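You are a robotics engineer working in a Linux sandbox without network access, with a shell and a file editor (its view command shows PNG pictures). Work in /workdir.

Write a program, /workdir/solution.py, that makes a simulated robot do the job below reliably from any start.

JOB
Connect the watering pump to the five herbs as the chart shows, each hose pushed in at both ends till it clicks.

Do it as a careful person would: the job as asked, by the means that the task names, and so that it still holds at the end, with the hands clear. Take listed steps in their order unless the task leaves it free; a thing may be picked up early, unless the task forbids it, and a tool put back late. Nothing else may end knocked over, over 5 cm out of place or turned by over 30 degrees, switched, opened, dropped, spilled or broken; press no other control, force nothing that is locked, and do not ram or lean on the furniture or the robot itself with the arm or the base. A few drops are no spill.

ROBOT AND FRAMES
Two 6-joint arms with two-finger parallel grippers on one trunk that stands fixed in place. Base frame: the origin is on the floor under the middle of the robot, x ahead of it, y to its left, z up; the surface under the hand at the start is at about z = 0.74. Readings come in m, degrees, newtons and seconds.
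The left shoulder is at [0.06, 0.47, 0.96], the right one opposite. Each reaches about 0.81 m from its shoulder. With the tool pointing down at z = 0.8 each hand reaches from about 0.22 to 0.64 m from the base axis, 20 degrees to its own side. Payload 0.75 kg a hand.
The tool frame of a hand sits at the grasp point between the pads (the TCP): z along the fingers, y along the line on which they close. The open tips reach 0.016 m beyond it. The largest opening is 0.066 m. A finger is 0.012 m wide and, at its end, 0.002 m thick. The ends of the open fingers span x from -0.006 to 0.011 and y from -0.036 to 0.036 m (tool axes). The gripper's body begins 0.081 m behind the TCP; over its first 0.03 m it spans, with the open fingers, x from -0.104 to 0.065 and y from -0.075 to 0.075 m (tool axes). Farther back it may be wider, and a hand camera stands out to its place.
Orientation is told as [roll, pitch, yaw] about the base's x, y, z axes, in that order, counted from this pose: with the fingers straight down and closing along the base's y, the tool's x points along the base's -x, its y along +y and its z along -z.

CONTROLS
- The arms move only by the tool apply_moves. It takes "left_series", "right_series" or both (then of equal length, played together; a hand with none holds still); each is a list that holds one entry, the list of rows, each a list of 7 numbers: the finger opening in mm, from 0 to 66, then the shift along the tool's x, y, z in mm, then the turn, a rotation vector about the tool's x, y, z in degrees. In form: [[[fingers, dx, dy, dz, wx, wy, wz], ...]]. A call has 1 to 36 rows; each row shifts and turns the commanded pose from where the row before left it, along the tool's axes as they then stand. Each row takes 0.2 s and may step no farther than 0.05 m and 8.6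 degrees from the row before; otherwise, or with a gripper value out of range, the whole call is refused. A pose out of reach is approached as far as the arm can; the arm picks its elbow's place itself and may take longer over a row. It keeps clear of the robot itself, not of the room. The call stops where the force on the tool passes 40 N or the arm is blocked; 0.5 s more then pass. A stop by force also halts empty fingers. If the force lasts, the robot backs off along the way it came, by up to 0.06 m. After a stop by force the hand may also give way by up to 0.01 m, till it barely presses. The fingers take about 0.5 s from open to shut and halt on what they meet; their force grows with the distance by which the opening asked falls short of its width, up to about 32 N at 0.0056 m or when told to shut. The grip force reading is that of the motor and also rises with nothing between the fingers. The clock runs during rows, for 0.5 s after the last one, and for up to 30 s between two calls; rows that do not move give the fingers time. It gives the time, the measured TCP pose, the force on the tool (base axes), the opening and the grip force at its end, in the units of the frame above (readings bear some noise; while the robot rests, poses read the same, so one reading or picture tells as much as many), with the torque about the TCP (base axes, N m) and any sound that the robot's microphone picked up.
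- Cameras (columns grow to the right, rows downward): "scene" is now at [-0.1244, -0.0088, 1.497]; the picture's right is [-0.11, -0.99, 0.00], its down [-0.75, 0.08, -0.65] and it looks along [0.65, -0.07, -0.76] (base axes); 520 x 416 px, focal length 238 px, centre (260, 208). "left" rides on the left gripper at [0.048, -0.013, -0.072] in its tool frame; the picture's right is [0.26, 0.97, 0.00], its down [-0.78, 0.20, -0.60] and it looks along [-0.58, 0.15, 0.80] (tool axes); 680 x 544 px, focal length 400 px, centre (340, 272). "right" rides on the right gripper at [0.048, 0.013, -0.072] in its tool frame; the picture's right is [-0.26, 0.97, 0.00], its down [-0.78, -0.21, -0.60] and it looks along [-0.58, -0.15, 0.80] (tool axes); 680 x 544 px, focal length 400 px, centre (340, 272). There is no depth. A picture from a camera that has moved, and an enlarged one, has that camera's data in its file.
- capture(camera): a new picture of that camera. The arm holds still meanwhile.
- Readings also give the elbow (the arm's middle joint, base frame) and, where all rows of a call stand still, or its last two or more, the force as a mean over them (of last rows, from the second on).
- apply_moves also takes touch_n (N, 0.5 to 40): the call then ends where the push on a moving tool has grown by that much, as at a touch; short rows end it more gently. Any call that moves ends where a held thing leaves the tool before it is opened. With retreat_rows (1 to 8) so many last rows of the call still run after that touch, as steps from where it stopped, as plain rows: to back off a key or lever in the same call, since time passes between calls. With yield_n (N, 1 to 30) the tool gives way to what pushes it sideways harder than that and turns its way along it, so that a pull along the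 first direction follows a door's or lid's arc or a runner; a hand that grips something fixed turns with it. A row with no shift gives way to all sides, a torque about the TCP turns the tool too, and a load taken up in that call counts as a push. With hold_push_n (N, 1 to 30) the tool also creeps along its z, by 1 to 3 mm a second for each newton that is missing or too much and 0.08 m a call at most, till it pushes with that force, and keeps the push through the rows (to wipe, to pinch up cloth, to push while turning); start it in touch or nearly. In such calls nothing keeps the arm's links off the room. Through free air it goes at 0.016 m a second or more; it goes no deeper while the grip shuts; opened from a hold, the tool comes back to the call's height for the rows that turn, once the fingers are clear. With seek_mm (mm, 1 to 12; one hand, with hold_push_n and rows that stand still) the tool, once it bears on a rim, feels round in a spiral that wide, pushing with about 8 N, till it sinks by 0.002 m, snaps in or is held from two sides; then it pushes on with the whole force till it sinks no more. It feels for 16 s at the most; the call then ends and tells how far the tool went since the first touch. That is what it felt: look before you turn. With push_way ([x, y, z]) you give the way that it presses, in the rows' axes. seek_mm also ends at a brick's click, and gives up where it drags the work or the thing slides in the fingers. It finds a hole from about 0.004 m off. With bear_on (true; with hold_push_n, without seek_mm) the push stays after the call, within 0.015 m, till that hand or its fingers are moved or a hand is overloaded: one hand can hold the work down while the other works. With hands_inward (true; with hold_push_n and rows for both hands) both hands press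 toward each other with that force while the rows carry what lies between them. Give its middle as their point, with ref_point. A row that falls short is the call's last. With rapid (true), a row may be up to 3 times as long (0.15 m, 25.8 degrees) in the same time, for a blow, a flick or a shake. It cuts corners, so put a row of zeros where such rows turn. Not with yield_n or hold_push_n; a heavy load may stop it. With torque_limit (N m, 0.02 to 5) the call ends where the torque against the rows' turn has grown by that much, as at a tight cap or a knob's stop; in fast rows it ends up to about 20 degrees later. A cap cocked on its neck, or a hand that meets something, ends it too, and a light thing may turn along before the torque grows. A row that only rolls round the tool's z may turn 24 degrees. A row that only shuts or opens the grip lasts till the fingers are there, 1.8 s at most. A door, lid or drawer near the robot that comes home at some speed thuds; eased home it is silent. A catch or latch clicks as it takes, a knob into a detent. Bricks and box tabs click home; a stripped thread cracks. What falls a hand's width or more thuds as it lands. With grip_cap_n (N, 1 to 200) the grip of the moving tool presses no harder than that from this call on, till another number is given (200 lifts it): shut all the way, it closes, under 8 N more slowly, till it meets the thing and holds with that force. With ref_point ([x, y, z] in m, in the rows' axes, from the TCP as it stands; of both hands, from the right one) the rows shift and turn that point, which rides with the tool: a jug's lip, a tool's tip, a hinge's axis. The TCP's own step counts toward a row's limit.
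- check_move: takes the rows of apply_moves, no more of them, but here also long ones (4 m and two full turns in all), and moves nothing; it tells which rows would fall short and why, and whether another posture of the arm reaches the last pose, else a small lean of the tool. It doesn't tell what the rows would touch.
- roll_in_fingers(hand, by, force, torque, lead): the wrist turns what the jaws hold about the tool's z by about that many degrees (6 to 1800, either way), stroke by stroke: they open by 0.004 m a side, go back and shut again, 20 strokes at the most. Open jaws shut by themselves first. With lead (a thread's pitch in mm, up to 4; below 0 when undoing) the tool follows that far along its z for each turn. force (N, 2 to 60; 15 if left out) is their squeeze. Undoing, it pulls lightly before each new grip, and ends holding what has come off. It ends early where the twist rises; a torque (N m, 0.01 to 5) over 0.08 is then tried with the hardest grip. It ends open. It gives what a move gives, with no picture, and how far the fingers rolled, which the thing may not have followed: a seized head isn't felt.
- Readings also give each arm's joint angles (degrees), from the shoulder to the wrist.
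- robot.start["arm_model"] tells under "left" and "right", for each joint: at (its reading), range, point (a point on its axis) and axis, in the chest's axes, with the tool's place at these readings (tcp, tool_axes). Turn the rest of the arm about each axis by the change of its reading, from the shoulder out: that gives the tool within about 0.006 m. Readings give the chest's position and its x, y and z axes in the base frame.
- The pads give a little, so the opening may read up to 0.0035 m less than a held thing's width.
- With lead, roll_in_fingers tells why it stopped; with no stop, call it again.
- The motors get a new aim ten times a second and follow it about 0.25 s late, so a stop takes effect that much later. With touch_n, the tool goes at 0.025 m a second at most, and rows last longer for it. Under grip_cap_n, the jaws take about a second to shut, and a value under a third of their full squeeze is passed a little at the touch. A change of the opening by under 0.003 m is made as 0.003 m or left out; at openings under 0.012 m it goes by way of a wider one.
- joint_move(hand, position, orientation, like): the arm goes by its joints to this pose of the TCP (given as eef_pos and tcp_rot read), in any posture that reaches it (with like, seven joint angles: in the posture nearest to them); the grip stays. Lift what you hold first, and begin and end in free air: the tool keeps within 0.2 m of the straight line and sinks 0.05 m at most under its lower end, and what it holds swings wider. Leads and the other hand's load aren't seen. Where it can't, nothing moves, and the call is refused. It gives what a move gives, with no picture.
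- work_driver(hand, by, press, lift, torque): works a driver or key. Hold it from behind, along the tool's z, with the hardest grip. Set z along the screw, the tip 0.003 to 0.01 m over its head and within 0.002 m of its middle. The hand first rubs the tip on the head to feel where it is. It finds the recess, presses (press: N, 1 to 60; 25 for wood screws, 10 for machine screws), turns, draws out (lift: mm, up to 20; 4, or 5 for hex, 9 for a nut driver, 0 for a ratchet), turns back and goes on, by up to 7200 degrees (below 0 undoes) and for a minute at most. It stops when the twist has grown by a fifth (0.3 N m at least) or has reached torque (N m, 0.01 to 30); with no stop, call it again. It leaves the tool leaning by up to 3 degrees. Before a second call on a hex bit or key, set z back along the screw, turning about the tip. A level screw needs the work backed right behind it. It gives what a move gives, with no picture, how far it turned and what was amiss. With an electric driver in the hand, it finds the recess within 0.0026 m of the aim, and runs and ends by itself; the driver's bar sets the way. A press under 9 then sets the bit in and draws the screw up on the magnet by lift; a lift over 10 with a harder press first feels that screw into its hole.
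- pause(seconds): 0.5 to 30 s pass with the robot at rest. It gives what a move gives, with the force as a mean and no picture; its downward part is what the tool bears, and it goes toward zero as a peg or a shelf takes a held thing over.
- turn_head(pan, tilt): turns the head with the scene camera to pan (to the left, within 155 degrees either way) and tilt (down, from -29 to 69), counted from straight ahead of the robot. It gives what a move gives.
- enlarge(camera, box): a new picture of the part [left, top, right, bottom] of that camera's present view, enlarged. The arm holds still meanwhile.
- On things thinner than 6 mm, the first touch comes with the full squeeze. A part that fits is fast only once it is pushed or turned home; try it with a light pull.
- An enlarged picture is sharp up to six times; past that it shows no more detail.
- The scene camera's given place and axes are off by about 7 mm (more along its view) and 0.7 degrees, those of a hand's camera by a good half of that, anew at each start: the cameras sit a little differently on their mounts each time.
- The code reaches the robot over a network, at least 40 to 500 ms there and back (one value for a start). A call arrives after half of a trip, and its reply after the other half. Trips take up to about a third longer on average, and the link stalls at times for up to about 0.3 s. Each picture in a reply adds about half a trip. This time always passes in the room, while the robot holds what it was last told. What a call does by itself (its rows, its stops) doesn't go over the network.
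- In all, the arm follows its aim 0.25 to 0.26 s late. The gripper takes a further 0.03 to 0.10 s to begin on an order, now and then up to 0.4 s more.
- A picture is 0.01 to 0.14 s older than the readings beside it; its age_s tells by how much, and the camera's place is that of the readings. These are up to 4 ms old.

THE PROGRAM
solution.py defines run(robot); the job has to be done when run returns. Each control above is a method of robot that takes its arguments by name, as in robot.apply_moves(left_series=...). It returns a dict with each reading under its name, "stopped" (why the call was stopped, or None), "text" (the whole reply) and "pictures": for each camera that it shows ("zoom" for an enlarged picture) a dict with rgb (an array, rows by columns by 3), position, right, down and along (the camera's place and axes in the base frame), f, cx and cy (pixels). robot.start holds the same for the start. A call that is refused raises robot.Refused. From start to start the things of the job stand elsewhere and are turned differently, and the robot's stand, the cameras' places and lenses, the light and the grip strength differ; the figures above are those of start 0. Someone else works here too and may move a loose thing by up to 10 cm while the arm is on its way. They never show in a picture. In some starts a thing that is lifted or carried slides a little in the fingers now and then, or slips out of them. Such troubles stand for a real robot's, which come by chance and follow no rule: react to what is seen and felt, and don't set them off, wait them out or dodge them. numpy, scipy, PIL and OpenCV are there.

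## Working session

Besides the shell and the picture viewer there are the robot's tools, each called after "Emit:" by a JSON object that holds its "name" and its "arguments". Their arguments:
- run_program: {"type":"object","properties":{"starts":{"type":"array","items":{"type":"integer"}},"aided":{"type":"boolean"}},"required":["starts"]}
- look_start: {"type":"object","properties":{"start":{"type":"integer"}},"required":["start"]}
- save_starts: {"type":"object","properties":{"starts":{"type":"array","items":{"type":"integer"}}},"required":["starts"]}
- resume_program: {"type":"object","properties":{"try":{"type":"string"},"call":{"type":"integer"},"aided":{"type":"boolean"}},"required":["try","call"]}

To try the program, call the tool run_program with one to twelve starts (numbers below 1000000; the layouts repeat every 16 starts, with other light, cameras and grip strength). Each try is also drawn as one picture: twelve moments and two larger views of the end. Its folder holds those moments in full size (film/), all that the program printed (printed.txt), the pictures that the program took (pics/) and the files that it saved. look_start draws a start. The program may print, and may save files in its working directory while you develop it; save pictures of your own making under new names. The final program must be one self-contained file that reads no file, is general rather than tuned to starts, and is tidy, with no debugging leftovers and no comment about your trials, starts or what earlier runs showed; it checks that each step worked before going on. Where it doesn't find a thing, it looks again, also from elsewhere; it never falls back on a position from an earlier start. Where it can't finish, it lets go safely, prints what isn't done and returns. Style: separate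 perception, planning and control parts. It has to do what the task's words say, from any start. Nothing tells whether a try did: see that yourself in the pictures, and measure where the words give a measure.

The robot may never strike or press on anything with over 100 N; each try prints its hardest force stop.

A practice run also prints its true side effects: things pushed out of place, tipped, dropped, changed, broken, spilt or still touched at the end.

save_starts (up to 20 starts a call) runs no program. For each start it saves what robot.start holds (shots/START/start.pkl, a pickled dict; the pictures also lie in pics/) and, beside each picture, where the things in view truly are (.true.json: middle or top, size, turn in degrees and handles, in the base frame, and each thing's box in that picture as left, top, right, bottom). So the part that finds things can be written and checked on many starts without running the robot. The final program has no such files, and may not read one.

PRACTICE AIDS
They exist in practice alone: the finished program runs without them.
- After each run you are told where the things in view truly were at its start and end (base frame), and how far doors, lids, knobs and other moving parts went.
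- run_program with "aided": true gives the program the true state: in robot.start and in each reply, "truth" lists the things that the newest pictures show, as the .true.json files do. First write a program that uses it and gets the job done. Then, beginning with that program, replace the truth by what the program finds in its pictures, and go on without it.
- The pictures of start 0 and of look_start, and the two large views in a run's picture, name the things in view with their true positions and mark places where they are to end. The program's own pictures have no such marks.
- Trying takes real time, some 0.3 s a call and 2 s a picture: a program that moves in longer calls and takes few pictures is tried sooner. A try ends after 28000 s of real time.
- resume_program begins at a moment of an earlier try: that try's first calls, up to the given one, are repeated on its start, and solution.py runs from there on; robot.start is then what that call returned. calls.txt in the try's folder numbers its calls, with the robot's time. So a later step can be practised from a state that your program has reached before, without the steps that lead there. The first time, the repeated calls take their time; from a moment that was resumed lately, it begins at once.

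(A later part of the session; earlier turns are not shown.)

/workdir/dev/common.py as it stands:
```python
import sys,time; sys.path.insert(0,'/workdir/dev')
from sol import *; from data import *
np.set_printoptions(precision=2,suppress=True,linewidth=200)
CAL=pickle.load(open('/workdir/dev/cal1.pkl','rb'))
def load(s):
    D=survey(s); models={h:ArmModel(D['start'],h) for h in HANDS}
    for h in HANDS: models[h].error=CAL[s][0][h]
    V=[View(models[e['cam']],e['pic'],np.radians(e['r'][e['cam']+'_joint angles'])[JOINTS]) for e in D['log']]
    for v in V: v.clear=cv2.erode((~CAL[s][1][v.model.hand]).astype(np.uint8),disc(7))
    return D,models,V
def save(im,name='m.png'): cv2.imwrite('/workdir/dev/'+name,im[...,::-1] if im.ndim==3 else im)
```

```bash
cd /workdir/dev; head -c 29000 src/80_job.py
```

```text
# ================================================================ the job

# Places and orientations of the left hand; the right hand takes their mirror images.
PARKED = ((0.30, 0.42, 1.02), (0, 0, 0))
SURVEY = (((0.30, 0.10, 0.98), (0, 0, -15)), ((0.28, 0.05, 0.90), (-10, -20, 10)), ((0.28, 0.22, 0.90), (15, -20, -20)),
          ((0.30, 0.25, 0.90), (0, -10, 90)), ((0.30, 0.15, 0.95), (0, 10, 50)), ((0.36, 0.12, 0.98), (0, 30, 0)),
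          ((0.36, 0.38, 0.98), (0, 30, 0)), ((0.30, 0.47, 0.96), (0, -10, 0)), ((0.30, 0.36, 0.98), (0, 0, 0)))
REACHING_OUT = ((0.36, 0.12, 0.92), (0, -20, 0))

# Ways to look at a place: the distance, the slopes from the camera's axis, and the hand's orientations to choose from.
AT_TABLE = (0.26, (0, -0.12), ((0, 20, 0), (0, 10, 40), (0, 10, -40), (0, 0, 0), (0, 0, 80), (0, 0, -80), (0, -15, 0)))
AT_FRONT = (0.24, (0, -0.25), ((0, -15, 0), (0, -15, 25), (0, -15, -25), (0, -30, 0), (0, 0, 0)))
AT_CHART = ((0.58, (0.15, -0.33), grid([0], (-45, -38, -52), (0, 15, -15))),
            (0.58, (0.05, 0.1), grid([0], (-24, -17, -31), (0, 15, -15))))
# Where to look for the chart behind the pump: so far to the left of its middle outlet.
CHART_SIDES = (0.0, -0.08, 0.08, -0.18, 0.18, 0.0)

APPROACH_GAPS, LOOKING_GAPS = (STANDOFF, 0.025, 0.016, 0.010, 0.006, 0.003), (STANDOFF, 0.016)
ENTRY_OFFSETS_MM = ((0, 0), (0, 0), (0, 1.2), (0, -1.2), (1.4, 0), (-1.4, 0))
PUSH_FORCES = (5, 11, 16, 20, 23, 26, 29, 32, 35)
# Where to take a plug, along it and below its axis: at first, and after each further setback in a row.
GRIP_VARIANTS = ((0, 0.0055), (0.003, 0.004), (-0.004, 0.003))
STEPS_IN_A_ROUND, ROUNDS, TIME_LIMIT = 7, 4, 6000


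def mirrored(hand, place, orientation):
    side = SIDE[hand]
    return Pose(np.multiply(place, [1, side, 1]), tool_rotation(*np.multiply(orientation, [side, 1, side])))


class Job:
    def __init__(self, robot):
        self.models = {hand: ArmModel(robot.start, hand) for hand in HANDS}
        self.arms = {hand: Arm(robot, self.models[hand]) for hand in HANDS}
        self.bench = Bench([], [])
        self.parked, self.visited, self.rounds = set(), set(), Counter()

    @property
    def time(self):
        return max(arm.reading["time"] for arm in self.arms.values())

    # ------------------------------------------------------------ moving about

    def travel(self, arm, goal, step=0.035):
        way = route(arm.model, self.bench, arm.q, goal, arm.width, step)
        if way is None:
            raise Setback(f"the {arm.hand} hand cannot reach there")
        self.parked.discard(arm.hand)
        arm.follow(way)

    def park(self, hand):
        if hand not in self.parked:
            self.travel(self.arms[hand], mirrored(hand, *PARKED))
            self.parked.add(hand)

    def use(self, hand):
        """The arm of this hand, with the other one out of its way."""
        self.park(OTHER[hand])
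        return self.arms[hand]

    def withdraw(self, arm):
        """Draw the fingers back along themselves."""
        start = arm.pose
        arm.glide(start.moved([0, 0, -0.012]))
        arm.glide(start.moved([0, 0, -0.07]), step=0.015)

    # ------------------------------------------------------------ looking

    def views_of(self, place, way, count=1):
        """Look at a place from so many sides, one after the other."""
        hands = HANDS if place[1] > 0 else HANDS[::-1]
        tools = ((hand, tool) for hand in hands for tool in viewpoints(self.models[hand], self.bench, place, *way))
        for hand, tool in itertools.islice(tools, count):
            arm = self.use(hand)
            arm.opening = WIDE_OPEN
            self.travel(arm, tool)
            yield arm.look()

    def survey(self):
        """Look all over the table, calibrate the arms and find the sockets and plugs; gives the views."""
        calibration, views = Calibration(self.models), []
        for shift in ((0, 0, 0), (0, 0.07, 0.02), (0.02, -0.04, 0.04)):
            fresh = []
            for hand in HANDS:
                arm, own = self.use(hand), []
                for place, orientation in SURVEY:
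                    self.travel(arm, mirrored(hand, np.add(place, shift), orientation))
                    own.append(arm.look())
                self.travel(arm, mirrored(hand, *REACHING_OUT))
                arm.measure_slack()
                calibration.add_fingers(own)
                fresh += own
            for view in fresh:
                calibration.add_grain(view, 0.06)
            views += fresh
            miss = calibration.solve()
            self.bench = Bench(*find_sockets(views))
            dbg("calibration %.2f" % (miss * 1000), "sockets", len(self.bench.outlets), len(self.bench.herbs))  #DBG
            if miss < 0.0012 and len(self.bench.outlets) == len(self.bench.herbs) == len(HOSE_COLOURS):
                for view in views:
                    self.bench.note(plugs_in(view, self.bench))
                return views
        raise Setback("the pump and the five herbs are not in sight")

    def study_chart(self, views):
        """Read the chart, and the signs over the sockets that it refers to."""
        bench, charts = self.bench, []
        for count, side in enumerate(CHART_SIDES):
            signs = {**read_numbers(bench.outlets, views), **read_labels(bench.herbs, views)}
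            for socket, sign in signs.items():
                if len(sign) <= count // 2:
                    views += self.views_of(socket.pose.p + LABEL_RISE * UP, AT_FRONT, count // 2 + 1)
            numbers, labels = read_numbers(bench.outlets, views), read_labels(bench.herbs, views)
            for way in AT_CHART:
                charts += self.views_of(bench.outlets[2].pose.to_world([0.3, side, 0.09]), way)
                [keep("chart", view) for view in charts[-1:]]  #DBG
                bench.chart = read_chart(charts, numbers, labels)
                if bench.chart:
                    dbg("chart", len(charts), {c: (bench.outlets.index(a), bench.herbs.index(b)) for c, (a, b) in bench.chart.items()})  #DBG
                    return
        raise Setback("the chart cannot be read")

    def locate(self, colour, socket):
        """Look for the loose plug that is to go into a socket."""
        places = search_places(self.bench, colour, socket, 1 + self.rounds[socket])
        for count, (place, sides) in enumerate(places):
            for view in self.views_of(place, AT_TABLE, sides):
                seen = plugs_in(view, self.bench)
                self.bench.note(seen)
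                keep("locate", view, colour=colour)  #DBG
                dbg("locate", colour, place * 1000, [(p.colour[:3], *(p.pose.p[:2] * 1000).astype(int).tolist(), round(p.quality, 2)) for p in seen])  #DBG
                wanted = self.bench.plug_for(colour, socket)
                fresh = [plug for plug in self.bench.loose if plug.colour == colour and plug in seen]
                if wanted in fresh or (fresh and count > 4):
                    return wanted if wanted in fresh else fresh[0]
        raise Impasse(f"no loose {colour} plug is in sight")

    def depth_in(self, colour, socket, views):
        """How deep a plug of this colour sits in a socket, or None; looks anew unless earlier views show it home."""
        around = socket.plug_pose(SEATED_DEPTH).to_world(np.vstack([BODY, CONE]))
        depths = []
        for view in itertools.chain(views[-1:], self.views_of(around.mean(axis=0), AT_FRONT, 3)):
            views.append(view)
            keep("socket", view, colour=colour, socket=socket.pose)  #DBG
            depth = depth_in_socket(view, colour, socket) if view.shows(around) else None
            if depth is not None:
                depths.append(depth)
                if depth > SEATED_DEPTH - 0.002:
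                    break
        return max(depths, default=None)

    def check_hold(self, arm):
        """Look how the plug now sits in the fingers; gives the view."""
        view = arm.look()
        seen = fit_held_plug(view, arm.held.colour, arm.held.pose)
        keep("held", view, colour=seen.colour, held=seen.pose)  #DBG
        dbg("held", held_text(seen.pose), "q %.2f" % seen.quality, "w", arm.width, true_plug(view, seen.colour, (view.tool @ seen.pose).p))  #DBG
        if arm.width < 1.4 * BODY_R or seen.quality < 0.1:
            raise Setback(f"the {seen.colour} plug is not between the fingers")
        arm.held = seen
        return view

    # ------------------------------------------------------------ handling plugs

    def feasible(self, options, plug):
        """The first of the grasps that the robot can reach with some room to spare from itself, or None."""
        for _, grasp in options[:40]:
            arm, tool = self.use(grasp.hand), grasp.tool(plug.pose, PICK_OPENING)
            if abs(arm.width - PICK_OPENING) > 0.003:
                arm.grip(PICK_OPENING)
            above, down = arm.model.posture(tool.moved(HOVER)), arm.model.posture(tool)
            beyond = arm.model.solve_true(tool.shifted([-0.004, 0, -0.003]), down)
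            if arm.can_follow(arm.model.path(arm.q, above, 0.1)[-30:] + [down, beyond]):
                return grasp
        return None

    def grab(self, grasp, plug):
        """Close the fingers on a plug; gives the arm."""
        arm = self.use(grasp.hand)
        arm.opening = PICK_OPENING
        self.travel(arm, grasp.tool(plug.pose, PICK_OPENING).moved(HOVER))
        for back in (0.024, 0.009):
            view = arm.look()
            pose = refit_plug(view, plug)
            keep("hover", view, colour=plug.colour, plug=plug.pose)  #DBG
            dbg("pick sees", pose and (pose.p - plug.pose.p) * 1000, true_plug(view, plug.colour, (pose or plug.pose).p))  #DBG
            if pose is None:
                raise Setback(f"the {plug.colour} plug does not lie where it lay")
            plug.pose = pose
            arm.glide(grasp.tool(plug.pose, PICK_OPENING).moved([0, 0, -back]), step=0.015)
        arm.glide(grasp.tool(plug.pose, PICK_OPENING).moved([0, 0, -0.003]))
        arm.settle(grasp.tool(plug.pose, PICK_OPENING), within=0.0015, rounds=2)
        dbg("down", arm.pose.to_local(grasp.tool(plug.pose, PICK_OPENING).p) * 1000)  #DBG
        if grasp.roll_deg:
            arm.grip(NEAR_OPENING)
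            arm.glide(grasp.tool(plug.pose, 2 * BODY_R))
        arm.grip(0.0)
        place = arm.pose.to_local(plug.pose.p) * [1, 0, 1]
        dbg("grip", arm.width, held_text(Pose(place, grasp.held(plug.pose).R)))  #DBG
        if not 1.6 * BODY_R < arm.width < 2.02 * BODY_R:
            keep("badgrip", arm.look(), colour=plug.colour)  #DBG
            raise Setback(f"the fingers did not close on the {plug.colour} plug alone")
        arm.held, arm.clicked = Plug(plug.colour, Pose(place, grasp.held(plug.pose).R), 1.0), False
        return arm

    def release(self, arm, opening):
        arm.held = None
        arm.grip(opening)
        self.withdraw(arm)

    def below(self, arm):
        """The held plug as it would lie on the table right under the hand."""
        pose = arm.pose @ arm.held.pose
        return Plug(arm.held.colour, lying([*pose.p[:2], TABLE_Z + BODY_R], yaw_of(pose.R[:, 0])), 1.0)

    def lay_down(self, arm, socket, onward):
        """Lay the held plug where it is easy to take on to its socket, or else straight below."""
        plug = self.below(arm)
        tool = resting_place(self.models, self.bench, arm.hand, arm.held.pose, plug, socket, onward)
        if tool is None:
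            tool = arm.pose.shifted(plug.pose.p + 0.004 * UP - (arm.pose @ arm.held.pose).p)
        self.travel(arm, tool.shifted(0.06 * UP), step=0.025)
        arm.glide(tool.shifted(0.006 * UP), step=0.012)
        arm.glide(tool)
        self.bench.note([self.below(arm)])
        dbg("laid", (arm.pose @ arm.held.pose).p * 1000)  #DBG
        self.release(arm, PICK_OPENING)

    def tip(self, arm, socket):
        """Where the held plug's tip is, in the axes of a socket."""
        return socket.pose.to_local((arm.pose @ arm.held.pose).to_world(TIP_END * AHEAD))

    def in_hole(self, arm, socket):
        tip = self.tip(arm, socket)
        return arm.clicked or (tip[0] > 0.004 and np.linalg.norm(tip[1:]) < 0.006)

    def line_up(self, arm, socket, roll, offset, rays):
        """Bring the held plug's tip just before a socket; gives the socket as aimed at."""
        middle = fuse_sights(socket.pose.p, rays)
        for gap in APPROACH_GAPS + (0.002, 0.002):
            target = Socket(Pose(middle, socket.pose.R).moved(offset))
            arm.glide(approach(arm.model, target, arm.held.pose, roll, -gap), step=0.012)
            dbg("  glide", self.tip(arm, target) * 1000)  #DBG
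            if gap in LOOKING_GAPS:
                view = self.check_hold(arm)
                if not fit_to_push(arm.held.pose):
                    raise Setback(f"the {arm.held.colour} plug has shifted in the fingers")
                sight = sight_socket(view, Pose(middle, socket.pose.R), beside_plug(view, arm.held.pose))
                if sight is not None:
                    rays.append((view.camera.p, unit(sight - view.camera.p)))
                    middle = fuse_sights(socket.pose.p, rays)
                dbg("sight", None if sight is None else socket.pose.to_local(sight) * 1000, "fused", socket.pose.to_local(middle) * 1000)  #DBG
            if gap <= APPROACH_GAPS[-1] and np.linalg.norm(self.tip(arm, target)[1:]) < 0.0011:
                break
        return target

    def enter(self, arm, target, roll):
        """Feed the plug's tip into the hole; tells whether it went in rather than met the rim."""
        for depth, force in ((0.001, 0), (0.003, 3), (0.005, 7)):
            arm.press(approach(arm.model, target, arm.held.pose, roll, depth), force * target.pose.R[:, 0], target.pose.p)
            tip = self.tip(arm, target)
            dbg("  enter", tip * 1000, arm.reading[arm.hand + "_wrist_force"])  #DBG
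            if np.linalg.norm(tip[1:]) > 0.003:
                return arm.clicked
        return arm.clicked or tip[0] > 0.0025

    def push_home(self, arm, target):
        """Push harder and harder till the plug clicks, and let go."""
        inward = target.pose.R[:, 0]
        home = arm.pose.shifted((SEATED_DEPTH - self.tip(arm, target)[0]) * inward)
        for force in PUSH_FORCES:
            if arm.clicked:
                break
            arm.press(home, force * inward, target.pose.p)
            dbg("  push", force, self.tip(arm, target) * 1000, arm.reading[arm.hand + "_wrist_force"])  #DBG
        arm.relax()
        dbg("  relaxed", self.tip(arm, target) * 1000, arm.reading[arm.hand + "_wrist_force"])  #DBG
        self.release(arm, RELEASE_OPENING)

    def insert(self, arm, socket, roll):
        """Carry the held plug to a socket and push it in."""
        self.travel(arm, approach(arm.model, socket, arm.held.pose, roll, -STANDOFF).shifted(0.045 * UP), step=0.025)
        rays = []
        for offset in ENTRY_OFFSETS_MM:
            target = self.line_up(arm, socket, roll, np.r_[0, offset] / 1000, rays)
            self.visited.add(socket)
            if self.enter(arm, target, roll):
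                return self.push_home(arm, target)
            dbg("RIM")  #DBG
            arm.relax()
            arm.glide(arm.pose.shifted(-0.012 * socket.pose.R[:, 0]))
        raise Setback(f"the {arm.held.colour} plug does not go in")

    def push_again(self, colour, socket, depth):
        """Take hold of a plug that hangs in its socket and push it home."""
        plug = Plug(colour, socket.plug_pose(depth), 1.0)
        grasp = self.feasible(direct_grasps(self.models, self.bench, plug, socket), plug)
        if grasp is None:
            raise Impasse(f"the {colour} plug in the socket cannot be reached")
        arm = self.grab(grasp, plug)
        self.check_hold(arm)
        self.push_home(arm, socket)

    def fetch(self, colour, socket, variant):
        """Take a loose plug to its socket and push it in, or else take it to a better place."""
        plug = self.locate(colour, socket)
        grasp = (self.feasible(direct_grasps(self.models, self.bench, plug, socket), plug)
                 or self.feasible(rough_grasps(self.models, self.bench, plug), plug))
        dbg("PLAN", colour, socket.pose.p * 1000, plug.pose.p * 1000, grasp, "t", self.time)  #DBG
        if grasp is None:
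            raise Impasse(f"the {colour} plug cannot be reached")
        grasp.along, grasp.depth = GRIP_VARIANTS[variant]
        arm = self.grab(grasp, plug)
        self.bench.loose.remove(plug)
        self.withdraw(arm)
        self.check_hold(arm)
        cost, roll = best_roll(arm.model, self.bench, socket, arm.held.pose)
        dbg("roll %.0f cost %.1f" % (np.degrees(roll), cost))  #DBG
        if np.isfinite(cost) and fit_to_push(arm.held.pose):
            self.insert(arm, socket, roll)
        else:
            self.lay_down(arm, socket, onward=0.8)

    def tug(self, colour, socket):
        """Draw a plug that cannot be taken as it lies toward the open table, by its hose."""
        end = likely_place(self.bench, colour, socket)
        for view in self.views_of(end, AT_TABLE, 4):
            keep("tug", view, colour=colour)  #DBG
            pieces = [(np.linalg.norm(piece.pose.p - end), piece) for piece in hose_pieces(view, colour, self.bench.floor)]
            for _, piece in sorted((option for option in pieces if 0.045 < option[0] < 0.3), key=lambda option: option[0]):
                grasp = self.feasible(rough_grasps(self.models, self.bench, piece, (12,), (0, 12, -12))[:3], piece)
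                if grasp is not None:
                    dbg("TUG", colour, end * 1000, piece.pose.p * 1000, tug_shift(self.bench, piece, end) * 1000, grasp, self.time)  #DBG
                    return self.draw_hose(replace(grasp, depth=BODY_R), piece, tug_shift(self.bench, piece, end))
        raise Setback(f"the {colour} hose cannot be reached")

    def draw_hose(self, grasp, piece, shift):
        arm, tool = self.use(grasp.hand), grasp.tool(piece.pose, NEAR_OPENING)
        arm.opening = NEAR_OPENING
        self.travel(arm, tool.moved(HOVER))
        for back in (0.024, 0.009, 0.003):
            arm.glide(tool.moved([0, 0, -back]), step=0.015)
        arm.settle(tool, within=0.0015, rounds=2)
        arm.grip(HOSE_R)
        dbg("pinch", arm.width)  #DBG
        if not 1.3 * HOSE_R < arm.width < 2.6 * HOSE_R:
            raise Setback(f"the fingers did not close on the {piece.colour} hose alone")
        arm.glide(tool.shifted(0.02 * UP), step=0.01)
        self.travel(arm, tool.shifted(shift + 0.02 * UP), step=0.012)
        arm.glide(tool.shifted(shift + 0.006 * UP))
        self.release(arm, NEAR_OPENING)

    def free_hand(self, arm, socket, in_place):
        """Bring a hand back to free air, empty. A plug that is in its socket stays there; another is laid down."""
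        arm.relax()
        if arm.held and arm.width > BODY_R and not (in_place or self.in_hole(arm, socket)):
            back = max(0.0, 0.07 - self.bench.front_gap(arm.pose.p))
            arm.glide(arm.pose.shifted(-back * socket.pose.R[:, 0]), step=0.01)
            self.lay_down(arm, socket, onward=0.0)
        elif arm.pose.p[2] < FRONT_TOP or arm.opening < BODY_R:
            if arm.held and not self.in_hole(arm, socket):
                self.bench.note([self.below(arm)])
            self.release(arm, RELEASE_OPENING)

    def recover(self, socket):
        for hand in set(HANDS) - self.parked:
            for in_place in (False, False, True, True):
                try:
                    self.free_hand(self.arms[hand], socket, in_place)
                    break
                except Setback as setback:
                    print(f"While backing away: {setback}.")
                    dbg("BACKING", setback)  #DBG

    # ------------------------------------------------------------ the whole job

    def advance(self, colour, socket, setbacks):
        """Take the next step toward getting a plug home in a socket, after so many setbacks in a row."""
        depth = self.depth_in(colour, socket, []) if socket in self.visited else None
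        if depth is not None:
            return self.push_again(colour, socket, depth)
        self.visited.discard(socket)
        return self.fetch(colour, socket, setbacks) if setbacks < len(GRIP_VARIANTS) else self.tug(colour, socket)

    def connect(self, colour, socket):
        """Try for a while to get a plug of this colour home in a socket."""
        setbacks = 0
        for _ in range(STEPS_IN_A_ROUND):
            for arm in self.arms.values():
                arm.clicked = False
            try:
                self.advance(colour, socket, setbacks)
                setbacks = 0
            except Setback as setback:
                print(f"Setback: {setback}.")
                dbg("SETBACK", setback)  #DBG
                self.recover(socket)
                setbacks = len(GRIP_VARIANTS) if isinstance(setback, Impasse) else (setbacks + 1) % (len(GRIP_VARIANTS) + 1)
            if socket in self.visited and any(arm.clicked for arm in self.arms.values()):
                self.bench.seated[socket] = colour
                dbg("DONE", colour, "t", self.time)  #DBG
                return
        self.rounds[socket] += 1

    def inspect(self):
        """Look whether the plugs that clicked are all still home."""
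        views = []
        for socket in sorted(self.bench.seated, key=lambda socket: -socket.pose.p[1]):
            depth = self.depth_in(self.bench.seated[socket], socket, views)
            if depth is None or depth < SEATED_DEPTH - 0.004:
                print(f"The {self.bench.seated.pop(socket)} plug has come out of its socket.")
                self.rounds[socket] += 1
                dbg("CAME OUT")  #DBG

    def pending(self):
        """The open ends that are worth another try; one that keeps failing lets the others go first."""
        ends = [end for end in next_ends(self.bench) if self.rounds[end[1]] < ROUNDS and self.time < TIME_LIMIT]
        return sorted(ends, key=lambda end: self.rounds[end[1]])

    def connect_all(self):
        self.study_chart(self.survey())
        while self.pending():
            self.connect(*self.pending()[0])
            if not self.pending():
                self.inspect()

    def report(self):
        bench = self.bench
        for colour, socket in bench.open_ends():
            where = f"outlet {bench.outlets.index(socket) + 1}" if socket in bench.outlets else "its herb"
            print(f"Not done: the {colour} hose is not clicked into {where}.")
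        if not bench.open_ends():
            print("All five hoses are connected." if bench.chart else "Not done: no hose is connected.")

    def run(self):
        for step in (self.connect_all, *(partial(self.park, hand) for hand in HANDS)):
            try:
                step()
            except Setback as setback:
                print(f"Giving up a step: {setback}.")
                dbg("GIVING UP", setback)  #DBG
        self.report()
        dbg("END", self.time, len(self.bench.open_ends()))  #DBG


def run(robot):
    Job(robot).run()
```

```bash
cd /workdir/dev; cat src/50_plugs.py src/99_dbg.py; cat an.py; cat exp_tug.py; cat ed.py
```

```text
# ==================================================== perception: plugs

HOSE_COLOURS = ("red", "blue", "yellow", "green", "black")
# The shares of red and green in the colours that are about.
TINTS = {"red": (0.64, 0.19), "blue": (0.21, 0.29), "yellow": (0.50, 0.405), "green": (0.22, 0.53),
         "grey": (0.36, 0.335), "wood": (0.45, 0.34)}


def tint_shares(rgb):
    """For each tint, how surely each pixel has it."""
    light = rgb.astype(np.float32) + 3.0
    red, green = np.moveaxis(light[..., :2] / light.sum(axis=-1, keepdims=True), -1, 0)
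    far = np.array([(red - r) ** 2 + 2.5 * (green - g) ** 2 for r, g in TINTS.values()])
    near = np.exp((far.min(axis=0) - far) / 0.003)
    return dict(zip(TINTS, near / near.sum(axis=0)))


def colour_maps(view):
    """For each hose colour and for white, how surely each pixel of a view has it."""
    rgb = cv2.GaussianBlur(view.rgb, (0, 0), 0.6)
    shares = tint_shares(rgb)
    level = rgb.max(axis=-1).astype(np.float32)
    bright = level / np.percentile(level[view.clear > 0], 65)
    lit = np.clip((level - 12) / 16, 0, 1)
    maps = {colour: shares[colour] * lit for colour in HOSE_COLOURS if colour in shares}
    brown = np.clip((0.62 - (rgb[..., 2] + np.float32(3)) / (level + 3)) / 0.2, 0, 1)
    maps["black"] = np.clip((0.6 - bright) / 0.25, 0, 1) * (1 - sum(maps.values())) * (1 - 0.6 * brown)
    maps["white"] = np.clip((bright - 0.4) / 0.2, 0, 1) * shares["grey"]
    return maps


def ring(along, radius, count):
    angles = 2 * np.pi * (np.arange(count) + 0.5) / count
    return np.stack([np.full(count, along), radius * np.cos(angles), radius * np.sin(angles)], axis=1)


# A plug in its own axes: x toward the tip, two of the body's eight flats facing along y.
CORNER_R = BODY_R / np.cos(np.pi / 8)
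BODY = np.vstack([ring(BODY_HALF, CORNER_R, 8), ring(-BODY_HALF, CORNER_R, 8)])
CONE = np.vstack([ring(-BODY_HALF, CONE_R[0], 12), ring(CONE_END, CONE_R[1], 12)])
TIP = np.vstack([ring(BODY_HALF, TIP_R, 12), ring(TIP_END - 0.002, TIP_R, 12), ring(TIP_END, 0.6 * TIP_R, 12)])


def lying(place, yaw):
    """The pose of a level plug."""
    return Pose(np.array(place, float), turn(yaw * UP))


class Outline:
    """Points on the outline of a plug in a view, with the outward direction in the picture at each."""

    def __init__(self, view, pose, spacing=0.0015):
        scale = view.f / view.camera.to_local(pose.p)[2]
        from_behind = pose.to_local(view.camera.p)[0] < BODY_HALF
        hulls = []
        for part in (BODY, CONE, TIP):
            pixels = view.project(pose.to_world(part))
            order = cv2.convexHull(pixels.astype(np.float32), clockwise=False, returnPoints=False).ravel()
            side = np.roll(pixels[order], -1, axis=0) - pixels[order]
            hulls.append((part[order], pixels[order], side, unit(side[:, ::-1] * [1, -1])))
        hidden_by = ([1] if from_behind else [1, 2], [0], [0])
        points, normals, on_tip = [], [], []
        for index, (corners, pixels, side, outward) in enumerate(hulls):
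            ends = np.r_[0, np.cumsum(np.linalg.norm(side, axis=1))]
            stops = np.arange(0.5 * spacing * scale, ends[-1], spacing * scale)
            edge = np.searchsorted(ends, stops) - 1
            share = ((stops - ends[edge]) / np.diff(ends)[edge])[:, None]
            found = corners[edge] + share * (np.roll(corners, -1, axis=0) - corners)[edge]
            shown = found[:, 0] > CONE_END + 1e-5
            at = pixels[edge] + share * side[edge]
            for other in hidden_by[index]:
                shown &= np.einsum("nek,ek->ne", at[:, None] - hulls[other][1], hulls[other][3]).max(axis=1) > 0
            points.append(found[shown])
            normals.append(outward[edge][shown])
            on_tip.append(np.full(shown.sum(), index == 2))
        self.points, self.normals, self.on_tip = map(np.concatenate, (points, normals, on_tip))
        self.scale = scale

    def contrast(self, view, colour, pose, shifts, reach):
        """For each shift of the pose, how much more of the plug's colours lies just inside than just outside."""
        pixels = view.project(pose.to_world(self.points) + shifts[:, None])
        step = self.normals * max(reach * self.scale, 1.5)
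        gain = np.zeros(pixels.shape[:2], np.float32)
        for name, chosen in ((colour, ~self.on_tip), ("white", self.on_tip)):
            if chosen.any():
                image, at = view.colours[name], pixels[:, chosen]
                gain[:, chosen] = read(image, at - step[chosen]) - read(image, at + step[chosen])
        free = read(view.clear, pixels - step) * read(view.clear, pixels + step)
        return (gain * free).mean(axis=1)


@dataclass(eq=False)
class Plug:
    colour: str
    pose: Pose
    quality: float

    @property
    def axis(self):
        return self.pose.R[:, 0]


def fit_lying_plug(view, colour, place):
    """The plug of this colour that lies about at this place."""
    def tried(pose, turns_deg, step, count, reach):
        shifts = grid(range(-count, count + 1), range(-count, count + 1), [0]) * step
        found = []
        for angle in np.radians(turns_deg):
            turned = Pose(pose.p, turn(angle * UP) @ pose.R)
            scores = Outline(view, turned).contrast(view, colour, turned, shifts, reach)
            found.append(Plug(colour, turned.shifted(shifts[scores.argmax()]), float(scores.max())))
        return sorted(found, key=lambda plug: -plug.quality)

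    rough = tried(lying(place, 0.0), np.arange(24) * 15.0, 0.002, 4, 0.0022)
    if rough[0].quality < 0.3:
        return rough[0]
    reverse = next(plug for plug in rough if plug.axis @ rough[0].axis < 0)
    better = max((tried(plug.pose, np.arange(-3, 4) * 4.0, 0.001, 3, 0.0013)[0] for plug in (rough[0], reverse)),
                 key=lambda plug: plug.quality)
    return tried(better.pose, np.arange(-2, 3) * 1.5, 0.0004, 2, 0.001)[0]


def find_plugs(view, floor, colours=HOSE_COLOURS):
    """The plugs that a view shows lying where `floor` (a test for places) allows them."""
    sheet = table_sheet(TABLE_Z + BODY_R, 0.002)
    steep = unit(view.camera.p - sheet.points)[..., 2] > 0.4
    allowed = floor(sheet.points) & steep
    core, plugs = disc(5) / np.float32(disc(5).sum()), []
    for colour in colours:
        flat = view.sample(view.colours[colour] * view.clear, sheet.points)
        strength = cv2.filter2D(flat, -1, core) - cv2.blur(flat, (19, 19))
        strength = cv2.GaussianBlur(strength, (0, 0), 1.5) * allowed
        peaks = np.argwhere((strength == cv2.dilate(strength, disc(13))) & (strength > 0.38))
        for peak in sorted(peaks, key=lambda at: -strength[tuple(at)])[:4]:
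            plug = fit_lying_plug(view, colour, sheet.at(peak[::-1]))
            if plug.quality > 0.48:
                plugs.append(plug)
    return plugs


def plug_edges(view, pose, spacing):
    """Points (plug axes) on the outline of a plug and on the near rim of its body, with the normals in the picture."""
    outline, eye = Outline(view, pose, spacing), pose.to_local(view.camera.p)
    points, normals = [outline.points], [outline.normals]
    corners = ring(np.sign(eye[0]) * BODY_HALF, CORNER_R, 8)
    for first, last in zip(corners, np.roll(corners, -1, axis=0)) if abs(eye[0]) > BODY_HALF else ():
        if unit((first + last)[1:]) @ eye[1:] > BODY_R:
            points.append(np.linspace(first, last, int(np.linalg.norm(last - first) / spacing) + 2)[1:-1])
            side = np.diff(view.project(pose.to_world([first, last])), axis=0)
            normals.append(np.repeat(unit(side[:, ::-1] * [1, -1]), len(points[-1]), axis=0))
    return np.vstack(points), np.vstack(normals)


def edge_strength(view, pixels, normals, reach):
    """From zero to one, how much the picture changes across edges at a grid of pixels."""
    change = read(view.shades, pixels + reach * normals) - read(view.shades, pixels - reach * normals)
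    change = np.linalg.norm(change, axis=-1)
    return change / (change + 0.25)


def nudged(pose, step):
    """A pose shifted along its own axes and turned about them."""
    return pose @ Pose(step[:3], turn(step[3:]))


def track_plug(view, pose, spread, free=None):
    """Move a plug's pose, by about this spread in its own axes, onto the nearest edges; also gives how well they fit."""
    scale, total = view.f / view.camera.to_local(pose.p)[2], np.zeros(6)
    for reach in np.maximum(scale * np.array([0.0014, 0.0009, 0.0006, 0.0005]), 2.5):
        points, normals = plug_edges(view, pose, 0.0007)
        pixels = view.project(pose.to_world(points))
        offsets = np.linspace(-reach, reach, 25)
        across = pixels[:, None] + offsets[:, None] * normals[:, None]
        strength = edge_strength(view, across, normals[:, None], 1.0)
        best = (strength * (1 - 0.5 * (offsets / reach) ** 2)).argmax(axis=1)
        around = np.clip(best[:, None] + np.arange(-2, 3), 0, 24)
        best = np.take_along_axis(around, np.take_along_axis(strength, around, 1).argmax(axis=1)[:, None], 1)[:, 0]
        weight = (strength.max(axis=1) - strength.min(axis=1)) * (np.abs(best - 12) < 12)
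        if free is not None:
            weight *= read(free, across).min(axis=1)
        moves = np.stack([((view.project(nudged(pose, step).to_world(points)) - pixels) * normals).sum(axis=1) * 1e3
                          for step in 1e-3 * np.diag(spread)], axis=1)
        step = np.zeros(6)
        for _ in range(6):
            trust = weight / (1 + ((offsets[best] - moves @ step) / (0.3 * reach)) ** 2)
            step = np.linalg.solve(moves.T * trust @ moves / 3 + np.eye(6), moves.T * trust @ offsets[best] / 3 - total)
        pose, total = nudged(pose, step * spread), total + step
    return pose, float(np.mean(weight / (1 + ((offsets[best] - moves @ step) / 0.8) ** 2)))


def refit_plug(view, plug):
    """The pose in which a close view shows a level plug that was seen before; None if it is gone."""
    found = fit_lying_plug(view, plug.colour, plug.pose.p)
    spread = np.array([0.003, 0.003, 0.0001, 0.1, 0.002, 0.1])
    pose, quality = max((track_plug(view, start, spread, view.clear) for start in (found.pose, plug.pose)),
                        key=lambda fit: fit[1])
    dbg("refit col %.2f edge %.2f" % (found.quality, quality))  #DBG
    if found.quality < 0.25 or found.quality + 1.5 * quality < 0.6:
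        return None
    pose = found.pose if found.quality > 0.7 else pose
    return lying([*pose.p[:2], plug.pose.p[2]], yaw_of(pose.R[:, 0])) if pose.R[:, 0] @ plug.axis > 0.95 else None


def fit_held_plug(view, colour, expected):
    """The plug between the fingers, with its pose in the tool's axes; it can slide along the pads and pivot."""
    shifts = grid(range(-12, 13), [0], range(-12, 13)) * 0.0008
    rough = []
    for angle in np.radians(np.arange(-6, 7) * 5.0):
        pose = view.tool @ Pose(expected.p, turn(angle * LEFT) @ expected.R)
        points, normals = plug_edges(view, pose, 0.0015)
        pixels = view.project(pose.to_world(points) + (shifts @ view.tool.R.T)[:, None])
        scores = edge_strength(view, pixels, normals, 2.5).mean(axis=1)
        rough.append((scores.max(), pose.shifted(view.tool.R @ shifts[scores.argmax()])))
    starts = [view.tool @ expected] + [pose for _, pose in sorted(rough, key=lambda option: -option[0])[:3]]
    spread = np.array([0.003, 0.0002, 0.003, 0.05, 0.15, 0.003])
    fits = [track_plug(view, pose, spread) for pose in starts]
    pose, quality = max([(fits[0][0], 1.1 * fits[0][1])] + fits[1:], key=lambda fit: fit[1])
    held = view.tool.inverse() @ pose
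    axis = unit(held.R[:, 0] * [1, 0, 1])
    side = np.sign(expected.R[1, 1]) * LEFT
    return Plug(colour, Pose(held.p * [1, 0, 1], np.stack([axis, side, np.cross(axis, side)], axis=1)), quality)


def depth_in_socket(view, colour, socket):
    """How deep a view shows the tip of a plug of this colour in a socket; None if it shows no such plug there."""
    pose = socket.plug_pose(SEATED_DEPTH)
    offsets = grid(np.arange(-0.012, 0.0041, 0.0005), np.arange(-0.003, 0.0031, 0.001), [0])
    outline = Outline(view, pose)
    shown = outline.points[:, 0] < BODY_HALF - 0.001
    outline.points, outline.normals, outline.on_tip = outline.points[shown], outline.normals[shown], outline.on_tip[shown]
    scores = outline.contrast(view, colour, pose, offsets @ pose.R.T, 0.001)
    dbg("  in socket", colour, offsets[scores.argmax()] * 1000, "q %.2f" % scores.max())  #DBG
    return SEATED_DEPTH + offsets[scores.argmax(), 0] if scores.max() > 0.3 else None


def beside_plug(view, held):
    """One where a view shows neither the fingers nor the plug that they hold."""
    free = view.clear.copy()
    for part in (BODY, TIP):
        hull = cv2.convexHull(view.project((view.tool @ held).to_world(part)).astype(np.float32))
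        cv2.fillConvexPoly(free, np.round(hull).astype(np.int32), 0)
    return cv2.erode(free, disc(5))


def hose_pieces(view, colour, floor):
    """Straight bits of a hose that lie clear of other things, each as a plug that would lie there."""
    points, own = table_sheet(TABLE_Z + HOSE_R, 0.002).points, view.colours[colour] * view.clear
    things = np.max([view.colours[other] * (0.3 if other == "black" != colour else 1) for other in HOSE_COLOURS], axis=0)
    places = points[(view.sample(own, points) > 0.6) & floor(points) & (unit(view.camera.p - points)[..., 2] > 0.5)]
    if not len(places):
        return []

    def along(image, yaw, side):
        line = grid(np.linspace(-0.013, 0.013, 7), [side], [0]) @ turn(yaw * UP).T
        return view.sample(image, places[:, None] + line).mean(axis=1)

    yaws, sides = np.radians(np.arange(0, 180, 10)), (-0.012, -0.009, -0.006, 0.006, 0.009, 0.012)
    scores = np.array([along(own, yaw, 0) - np.max([along(things, yaw, side) for side in sides], axis=0) for yaw in yaws])
    pieces = []
    for index in np.argsort(-scores.max(axis=0)):
        pose = lying([*places[index, :2], TABLE_Z + BODY_R], yaws[scores[:, index].argmax()])
        if scores[:, index].max() > 0.55 and all(np.linalg.norm(pose.p - other.pose.p) > 0.015 for other in pieces):
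            pieces.append(Plug(colour, pose, float(scores[:, index].max())))
    return pieces


def plugs_in(view, bench):
    """The loose plugs in a view; those in the sockets are left out."""
    seated = [(colour, unit(socket.plug_pose(SEATED_DEPTH).p - view.camera.p)) for socket, colour in bench.seated.items()]
    return [plug for plug in find_plugs(view, bench.floor)
            if not any(colour == plug.colour and np.linalg.norm(np.cross(ray, plug.pose.p - view.camera.p)) < 0.02
                       for colour, ray in seated)]
#DBGFILE


import pickle
np.set_printoptions(precision=1, suppress=True, linewidth=200)
LOG = []
KEPT = [0]


def dbg(*a):
    if not LOG:
        LOG.append(open("out.txt", "w"))
    print(*a, file=LOG[0], flush=True)


def held_text(pose):
    a = pose.R[:, 0]
    return "x %.1f z %.1f tilt %.1f" % (pose.p[0] * 1000, pose.p[2] * 1000, np.degrees(np.arctan2(a[2], -a[0])))


def true_plug(view, colour, near):
    L = [t for t in getattr(view, "truth", None) or [] if t["name"] == colour + " plug"]
    tag = " #%d" % KEPT[0]
    if not L:
        return tag
    t = min(L, key=lambda t: np.linalg.norm(np.array(t["centre"]) - near))
    return "| truth-est %s tilt %s" % ((np.array(t["centre"]) - near) * 1000, t.get("tilt")) + tag


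def keep(kind, view, **more):
    KEPT[0] += 1
    more = {k: (v.p, v.R) if isinstance(v, Pose) else v for k, v in more.items()}
    with open("views.pkl", "ab") as f:
        pickle.dump(dict(n=KEPT[0], kind=kind, hand=view.model.hand, q=view.q, f=view.f, centre=view.centre, error=view.model.error,
                         rgb=cv2.imencode(".jpg", view.rgb, [cv2.IMWRITE_JPEG_QUALITY, 98, cv2.IMWRITE_JPEG_SAMPLING_FACTOR, cv2.IMWRITE_JPEG_SAMPLING_FACTOR_444])[1],
                         camera=(view.camera.p, view.camera.R), tool=(view.tool.p, view.tool.R), width=view.opening, truth=getattr(view, "truth", None), **more), f)


def odd(control, reply):
    if control == "check_move":
        return
    for line in reply["text"].splitlines():
        if line.startswith("heard"):
            dbg("SOUND", reply.get("time"), line)
        elif not line.startswith(("time", "left", "right", "chest", "head pan", "stops so far", "stopped in")) and control == "apply_moves":
            dbg("ODD", reply.get("time"), line[:300])
# anomalies only: an.py RUNPREFIX
import sys,subprocess,glob,re,os
for d in sorted(glob.glob('/workdir/runs/'+sys.argv[1]+'*'),key=lambda d:int(d.split('start')[1])):
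    if not os.path.exists(d+'/out.txt'): continue
    L=subprocess.run(['python','lg.py',os.path.basename(d)],capture_output=True,text=True).stdout.splitlines()
    F=[int(m.group(1)) for l in L for m in [re.search(r' p (\d+) \[',l)] if m]
    print('==',os.path.basename(d),'forces',F,'relays',sum(' laid ' in l for l in L),[l[l.index('END'):] for l in L if 'END' in l])
    for l in L:
        if re.search(r'SETBACK|RIM|ODD|BACKING|GIVING|CAME|pop|(L ){5}',l):
            l=re.sub(r'(L ){4,}',lambda m:'L*%d '%(len(m.group(0))//2),l)
            l=re.sub(r'grip (\S+) x \S+ z \S+ tilt \S+ ',r'w\1 ',l); l=re.sub(r'stopped: stopped in row \d+ \(\w+ hand\):','',l)
            print('  ',l[:270])


def run(robot):
    job = Job(robot)
    job.study_chart(job.survey())
    ends = next_ends(job.bench)
    for colour, socket in ends[:2] + ends[-2:]:
        try:
            job.locate(colour, socket)
            job.tug(colour, socket)
        except Setback as setback:
            dbg("SETBACK", setback)
            job.recover(socket)
        job.connect(colour, socket)
    dbg("END", job.time)
def sub(p,*pairs):
    s=open('/workdir/dev/src/'+p).read()
    for a,b in pairs:
        assert s.count(a)==1,(p,a,s.count(a))
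        s=s.replace(a,b)
    open('/workdir/dev/src/'+p,'w').write(s)
def cut(p,first,last,new):
    s=open('/workdir/dev/src/'+p).read(); i=s.index(first); j=s.index(last,i) if last else len(s)
    open('/workdir/dev/src/'+p,'w').write(s[:i]+new+s[j:])
```

```bash
cd /workdir/dev; python an.py 025 | cut -c1-250; ls /workdir/runs | tail -5; cat t36.py; cat t12.py
```

```text
== 025_start3 forces [16, 20, 11, 20] relays 2 ['END 492.2']
    SETBACK the fingers did not close on the black hose alone
   w0.0148 roll 0 cost 0.0 RIM e[4.7 -0 -0.5] S309.2 snap p 20 [12.7 -0.2 -0.8] h(2.9 11.7 27.7 q0.42 #31) DONE black t 316.1
== 025_start8 forces [20, 26, 16] relays 1 ['END 581.5']
    SETBACK the fingers did not close on the black hose alone
   L*10  SETBACK the black hose cannot be reached
   w0.0  SETBACK the fingers did not close on the black plug alone
   L*8 PLAN t303.6 black y242 (469,247) None  SETBACK the black plug cannot be reached
    SETBACK the fingers did not close on the black hose alone
   L PLAN t331.9 black y242 (468,247) None  SETBACK the black plug cannot be reached
    SETBACK the fingers did not close on the black hose alone
   L PLAN t361.4 black y242 (468,247) None  SETBACK the black plug cannot be reached
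    SETBACK the fingers did not close on the black hose alone
    SETBACK the fingers did not close on the blue hose alone
    SETBACK the left arm  the held thing left the tool; the commanded pose is now the measured o
== 025_start13 forces [11, 16, 20] relays 1 ['END 870.7']
   L  SETBACK the blue hose cannot be reached
   w0.0  SETBACK the fingers did not close on the blue plug alone
   L*18  SETBACK no loose blue plug is in sight
   L*18  SETBACK no loose blue plug is in sight
   L*18  SETBACK no loose blue plug is in sight
    SETBACK the right arm  the held thing left the tool; the commanded pose is now the measured
   L*18  SETBACK no loose blue plug is in sight
   L*18  SETBACK no loose blue plug is in sight
== 025_start15 forces [16, 16] relays 1 ['END 681.8']
    SETBACK the fingers did not close on the red hose alone
    SETBACK the left arm  the force on the tool passed its limit at 40 N (the readings are from 
    SETBACK the left arm  the force on the tool passed its limit at 48 N (the readings are from 
    SETBACK the left arm  the force on the tool passed its limit at 40 N (the readings are from 
    SETBACK the left arm  the force on the tool passed its limit at 40 N (the readings are from 
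    SETBACK the left arm  the force on the tool passed its limit at 42 N (the readings are from 
    SETBACK the left arm  the force on the tool passed its limit at 41 N (the readings are from 
    SETBACK the left arm  the force on the tool passed its limit at 46 N (the readings are from 
    SETBACK the fingers did not close on the red hose alone
    SETBACK the right arm  the force on the tool passed its limit at 40 N (the readings are fro
    SETBACK the right arm  the force on the tool passed its limit at 44 N (the readings are fro
    SETBACK the right arm  the force on the tool passed its limit at 41 N (the readings are fro
    SETBACK the fingers did not close on the red hose alone
    SETBACK the right arm  the force on the tool passed its limit at 40 N (the readings are fro
    SETBACK the right arm  the force on the tool passed its limit at 44 N (the readings are fro
    SETBACK the right arm  the force on the tool passed its limit at 41 N (the readings are fro
    SETBACK the right arm  the held thing left the tool; the commanded pose is now the measured
    SETBACK the fingers did not close on the green hose alone
024_start8
025_start13
025_start15
025_start3
025_start8
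from vw import *
import os,re
OFF=[0.295,0.195,-0.195,-0.295,-0.395]; Y3={0:0,2:.05,3:0,4:.1,5:.05,6:.1,7:-.1,8:.05,13:-.1,15:0,1:.05}
for d in sorted(glob.glob('/workdir/runs/02[245]_*')):
    st,K=kept(os.path.basename(d)); s=int(d.split('start')[1]); L=open(d+'/out.txt').read().splitlines()
    for i,l in enumerate(L):
        m=re.match(r'PLAN (\w+) \[(.*?)\] \[(.*?)\] (Grasp.*) t',l)
        if not m: continue
        sk=np.array(m.group(2).split(),float)/1e3; g=eval(m.group(4))
        nxt=[x for x in L[i+1:i+40] if x.startswith(('pick','grip','SETBACK','down'))]
        n=int(nxt[0].split('#')[1]) if nxt and '#' in nxt[0] else 0
        if not n: continue
        pose=Pose(*K[n]['plug']); 
        ys=np.array([Y3[s]+o for o in OFF+[.072,.036,0,-.036,-.072]]); dy=(sk[1]-ys)[np.abs(sk[1]-ys).argmin()]
        S=[Socket(Pose(np.array([sk[0],y+dy,0.78]),np.eye(3)),PLANTER_MARGIN if k<5 else PUMP_MARGIN) for k,y in enumerate(ys)]
        tool=g.tool(pose,PICK_OPENING); P=gripper_points(tool,PICK_OPENING)
        gap=min(box_distance(k.pose.to_local(P),np.array([0,-k.margin,-1]),np.array([.2,k.margin,0.05])) for k in S)
        pl=platform_distance(P)
        res=[x for x in nxt if x.startswith(('grip','SETBACK'))][0]; dn=[x for x in nxt[:4] if x.startswith('down')]
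        if min(gap,pl)<0.018: print(os.path.basename(d)[1:],'x%.0f yaw %.0f'%(pose.p[0]*1e3,np.degrees(yaw_of(pose.R[:,0]))),g.hand[0],g.tilt_deg,g.roll_deg,'gap %.1f plat %.1f'%(gap*1e3,min(pl*1e3,99)),re.sub(' +',' ',''.join(dn)),res[:28])
from common import *
L=pickle.load(open('layouts.pkl','rb'))
CH=dict(red=(0,2),blue=(1,0),yellow=(2,4),black=(3,1),green=(4,3))
for s in map(int,sys.argv[1:] or range(16)):
    D,models,V=load(s); o,h=find_sockets(V); t=time.time()
    B=Bench(o,h,{},[Plug(c,lying(p,y),1) for c,p,y in L[s][1]]); out=[]
    for c,(i,j) in CH.items():
        ps=sorted([p for p in B.loose if p.colour==c],key=lambda p:-p.pose.p[1]); ss=sorted([o[i],h[j]],key=lambda k:-k.pose.p[1])
        for p,k in zip(ps,ss):
            d=direct_grasps(models,B,p,k)
            if d: g=d[0][1]; out.append('%s:%s%d/%d(%.0f)'%(c[:3],g.hand[0],g.tilt_deg,g.roll_deg,d[0][0]))
            else:
                r=rough_grasps(models,B,p)
                if not r: out.append(c[:3]+':NONE'); continue
                g=r[0][1]; t0=resting_place(models,B,g.hand,g.held(p.pose),p,k)
                out.append('%s:*%s%d/%d%s(%.0f)%s->%s'%(c[:3],g.hand[0],g.tilt_deg,g.roll_deg,'b'*g.backward,r[0][0],(p.pose.p[:2]*1000).astype(int),None if t0 is None else ((t0@g.held(p.pose)).p[:2]*1000).astype(int)))
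    print(s,'%.0fs'%(time.time()-t),*out)
```

```bash
cd /workdir/dev; grep -n -E "PLAN|pick|down|SETBACK|TUG|pinch" /workdir/runs/025_start15/out.txt | cut -c1-260 | head -30; ls /workdir/runs/025_start15 /workdir/runs/025_start15/film; cat t32.py; cat vw.py
```

```text
12:TUG red [451.  303.4 748. ] [444. 148. 748.] [-101.8  -40.     0. ] Grasp(hand='left', tilt_deg=12, roll_deg=-12, backward=False, along=0.0, depth=0.0055) 97.9
13:pinch 0.0019
14:SETBACK the fingers did not close on the red hose alone
16:PLAN red [475.8  70.1 780. ] [450.6 303.  748. ] Grasp(hand='left', tilt_deg=22, roll_deg=-18, backward=False, along=0.0, depth=0.0055) t 124.3
18:pick sees [ 0.  -0.4  0. ] | truth-est [4.4 4.4 0. ] tilt 90 #8
20:pick sees [-0.6 -0.6  0. ] | truth-est [5. 5. 0.] tilt 90 #9
21:SETBACK the left arm stopped: stopped in row 3 (left hand): the force on the tool passed its limit at 40 N (the readings are from after the stop); the commanded pose is now the measured one
23:PLAN red [475.8  70.1 780. ] [450.6 303.  748. ] Grasp(hand='left', tilt_deg=22, roll_deg=-18, backward=False, along=0.0, depth=0.0055) t 151.2
25:pick sees [-0.4 -0.8  0. ] | truth-est [4.8 4.8 0. ] tilt 90 #11
27:pick sees [0. 0. 0.] | truth-est [4.8 4.8 0. ] tilt 90 #12
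28:SETBACK the left arm stopped: stopped in row 2 (left hand): the force on the tool passed its limit at 48 N (the readings are from after the stop); the commanded pose is now the measured one
30:PLAN red [475.8  70.1 780. ] [450.6 303.  748. ] Grasp(hand='left', tilt_deg=22, roll_deg=-18, backward=False, along=0.0, depth=0.0055) t 178.9
32:pick sees [ 0.  -0.4  0. ] | truth-est [4.4 4.4 0. ] tilt 90 #14
34:pick sees [-0.6 -0.4  0. ] | truth-est [5.  4.8 0. ] tilt 90 #15
35:SETBACK the left arm stopped: stopped in row 3 (left hand): the force on the tool passed its limit at 40 N (the readings are from after the stop); the commanded pose is now the measured one
36:TUG red [450.  302.2 748. ] [446. 152. 748.] [-101.1  -40.     0. ] Grasp(hand='left', tilt_deg=12, roll_deg=-12, backward=False, along=0.0, depth=0.0055) 206.0
37:SETBACK the left arm stopped: stopped in row 3 (left hand): the force on the tool passed its limit at 40 N (the readings are from after the stop); the commanded pose is now the measured one
39:PLAN red [475.8  70.1 780. ] [450.6 303.  748. ] Grasp(hand='left', tilt_deg=22, roll_deg=-18, backward=False, along=0.0, depth=0.0055) t 229.1
41:pick sees [ 0. -1.  0.] | truth-est [4.4 5.  0. ] tilt 90 #19
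43:pick sees [-0.6  0.4  0. ] | truth-est [5.  4.6 0. ] tilt 90 #20
44:SETBACK the left arm stopped: stopped in row 3 (left hand): the force on the tool passed its limit at 42 N (the readings are from after the stop); the commanded pose is now the measured one
46:PLAN red [475.8  70.1 780. ] [451. 303. 748.] Grasp(hand='left', tilt_deg=22, roll_deg=-18, backward=False, along=0.0, depth=0.0055) t 255.1
48:pick sees [ 0.  -0.4  0. ] | truth-est [4.  4.4 0. ] tilt 90 #22
50:pick sees [-1.4 -0.2  0. ] | truth-est [5.4 4.6 0. ] tilt 90 #23
51:SETBACK the left arm stopped: stopped in row 4 (left hand): the force on the tool passed its limit at 41 N (the readings are from after the stop); the commanded pose is now the measured one
53:PLAN red [475.8  70.1 780. ] [451. 303. 748.] Grasp(hand='left', tilt_deg=22, roll_deg=-18, backward=False, along=0.0, depth=0.0055) t 281.7
55:pick sees [-1.  -0.6  0. ] | truth-est [5.  4.6 0. ] tilt 90 #25
57:pick sees [-0.2  0.4  0. ] | truth-est [5.2 4.2 0. ] tilt 90 #26
58:SETBACK the left arm stopped: stopped in row 3 (left hand): the force on the tool passed its limit at 46 N (the readings are from after the stop); the commanded pose is now the measured one
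60:TUG red [ 448.6 -251.   748. ] [ 442. -198.  748.] [-104.9   39.7    0. ] Grasp(hand='right', tilt_deg=12, roll_deg=-12, backward=True, along=0.0, depth=0.0055) 309.8
/workdir/runs/025_start15:
calls.txt
film
film.png
out.txt
pics
printed.txt
solution.py
views.pkl

/workdir/runs/025_start15/film:
00_0s.png
01_24s.png
02_49s.png
03_102s.png
04_130s.png
05_166s.png
06_213s.png
07_267s.png
08_332s.png
09_458s.png
10_570s.png
11_682s.png
from vw import *
sol.dbg=lambda *a: None
def draw(v,pose,col=(0,255,255)):
    im=v.rgb.copy()
    for p in v.project(pose.to_world(Outline(v,pose).points)): cv2.circle(im,tuple(np.round(p).astype(int)),1,col,-1)
    v.rgb=im
def show(run,ns):
    st,K=kept(run); out=[]
    for n in ns:
        e=K[n]; v=view_of(st,e)
        if 'plug' in e: draw(v,Pose(*e['plug']))
        if 'held' in e: draw(v,v.tool@Pose(*e['held']))
        v.rgb=np.clip(v.rgb*(110/np.median(v.rgb[v.clear>0]))**0.7,0,255).astype(np.uint8)
        out.append(upright(v,'%d %s %s'%(n,e['kind'],e.get('colour',''))))
    return out
if __name__=='__main__':
    ims=[]
    for a in sys.argv[3:]:
        run,ns=a.split(':'); ims+=show(run,[int(n) for n in ns.split(',')])
    montage(ims,int(sys.argv[1]),float(sys.argv[2]))
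from common import *
import sol
sol.dbg=lambda *a: print('   ',*a)
def kept(run):
    d=glob.glob(f'/workdir/runs/{run}')[0]; s=int(d.split('start')[1])
    st=pickle.load(open(f'/workdir/shots/{s%16}/start.pkl','rb'))
    out={}
    with open(d+'/views.pkl','rb') as f:
        while True:
            try: e=pickle.load(f)
            except EOFError: break
            out[e['n']]=e
    return st,out
def view_of(st,e):
    m=ArmModel(st,e['hand']); m.error=e['error']
    if 'mount' in e: m.mount=Pose(*e['mount'])
    v=View.__new__(View); v.model=m; v.rgb=cv2.imdecode(e['rgb'],1); v.f=e['f']; v.centre=e['centre']; v.q=e['q']; v.opening=e['width']; v.place(); v.truth=e['truth']
    if 'camera' in e: v.camera=Pose(*e['camera']); v.tool=Pose(*e['tool'])
    return v
def montage(ims,cols,scale,name='m.png'):
    ims=[cv2.resize(i,None,fx=scale,fy=scale,interpolation=cv2.INTER_AREA) for i in ims]
    while len(ims)%cols: ims.append(np.zeros_like(ims[0]))
    save(np.vstack([np.hstack(ims[i:i+cols]) for i in range(0,len(ims),cols)]),name)
def upright(v,text=''):
    im=np.ascontiguousarray(v.rgb[::-1,::-1]); cv2.putText(im,text,(5,530),0,0.9,(255,255,255),2); return im
if __name__=='__main__':
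    st,K=kept(sys.argv[1]); sel=sys.argv[4:]
    E=[e for n,e in K.items() if str(n) in sel or e['kind'] in sel]
    montage([upright(view_of(st,e),'%d %s %s'%(e['n'],e['kind'],e.get('colour',''))) for e in E[:24]],int(sys.argv[2]),float(sys.argv[3]))
```

```bash
cd /workdir/dev; python t32.py 2 0.9 025_start15:7,8,9,10
```

```text
(no output)
```

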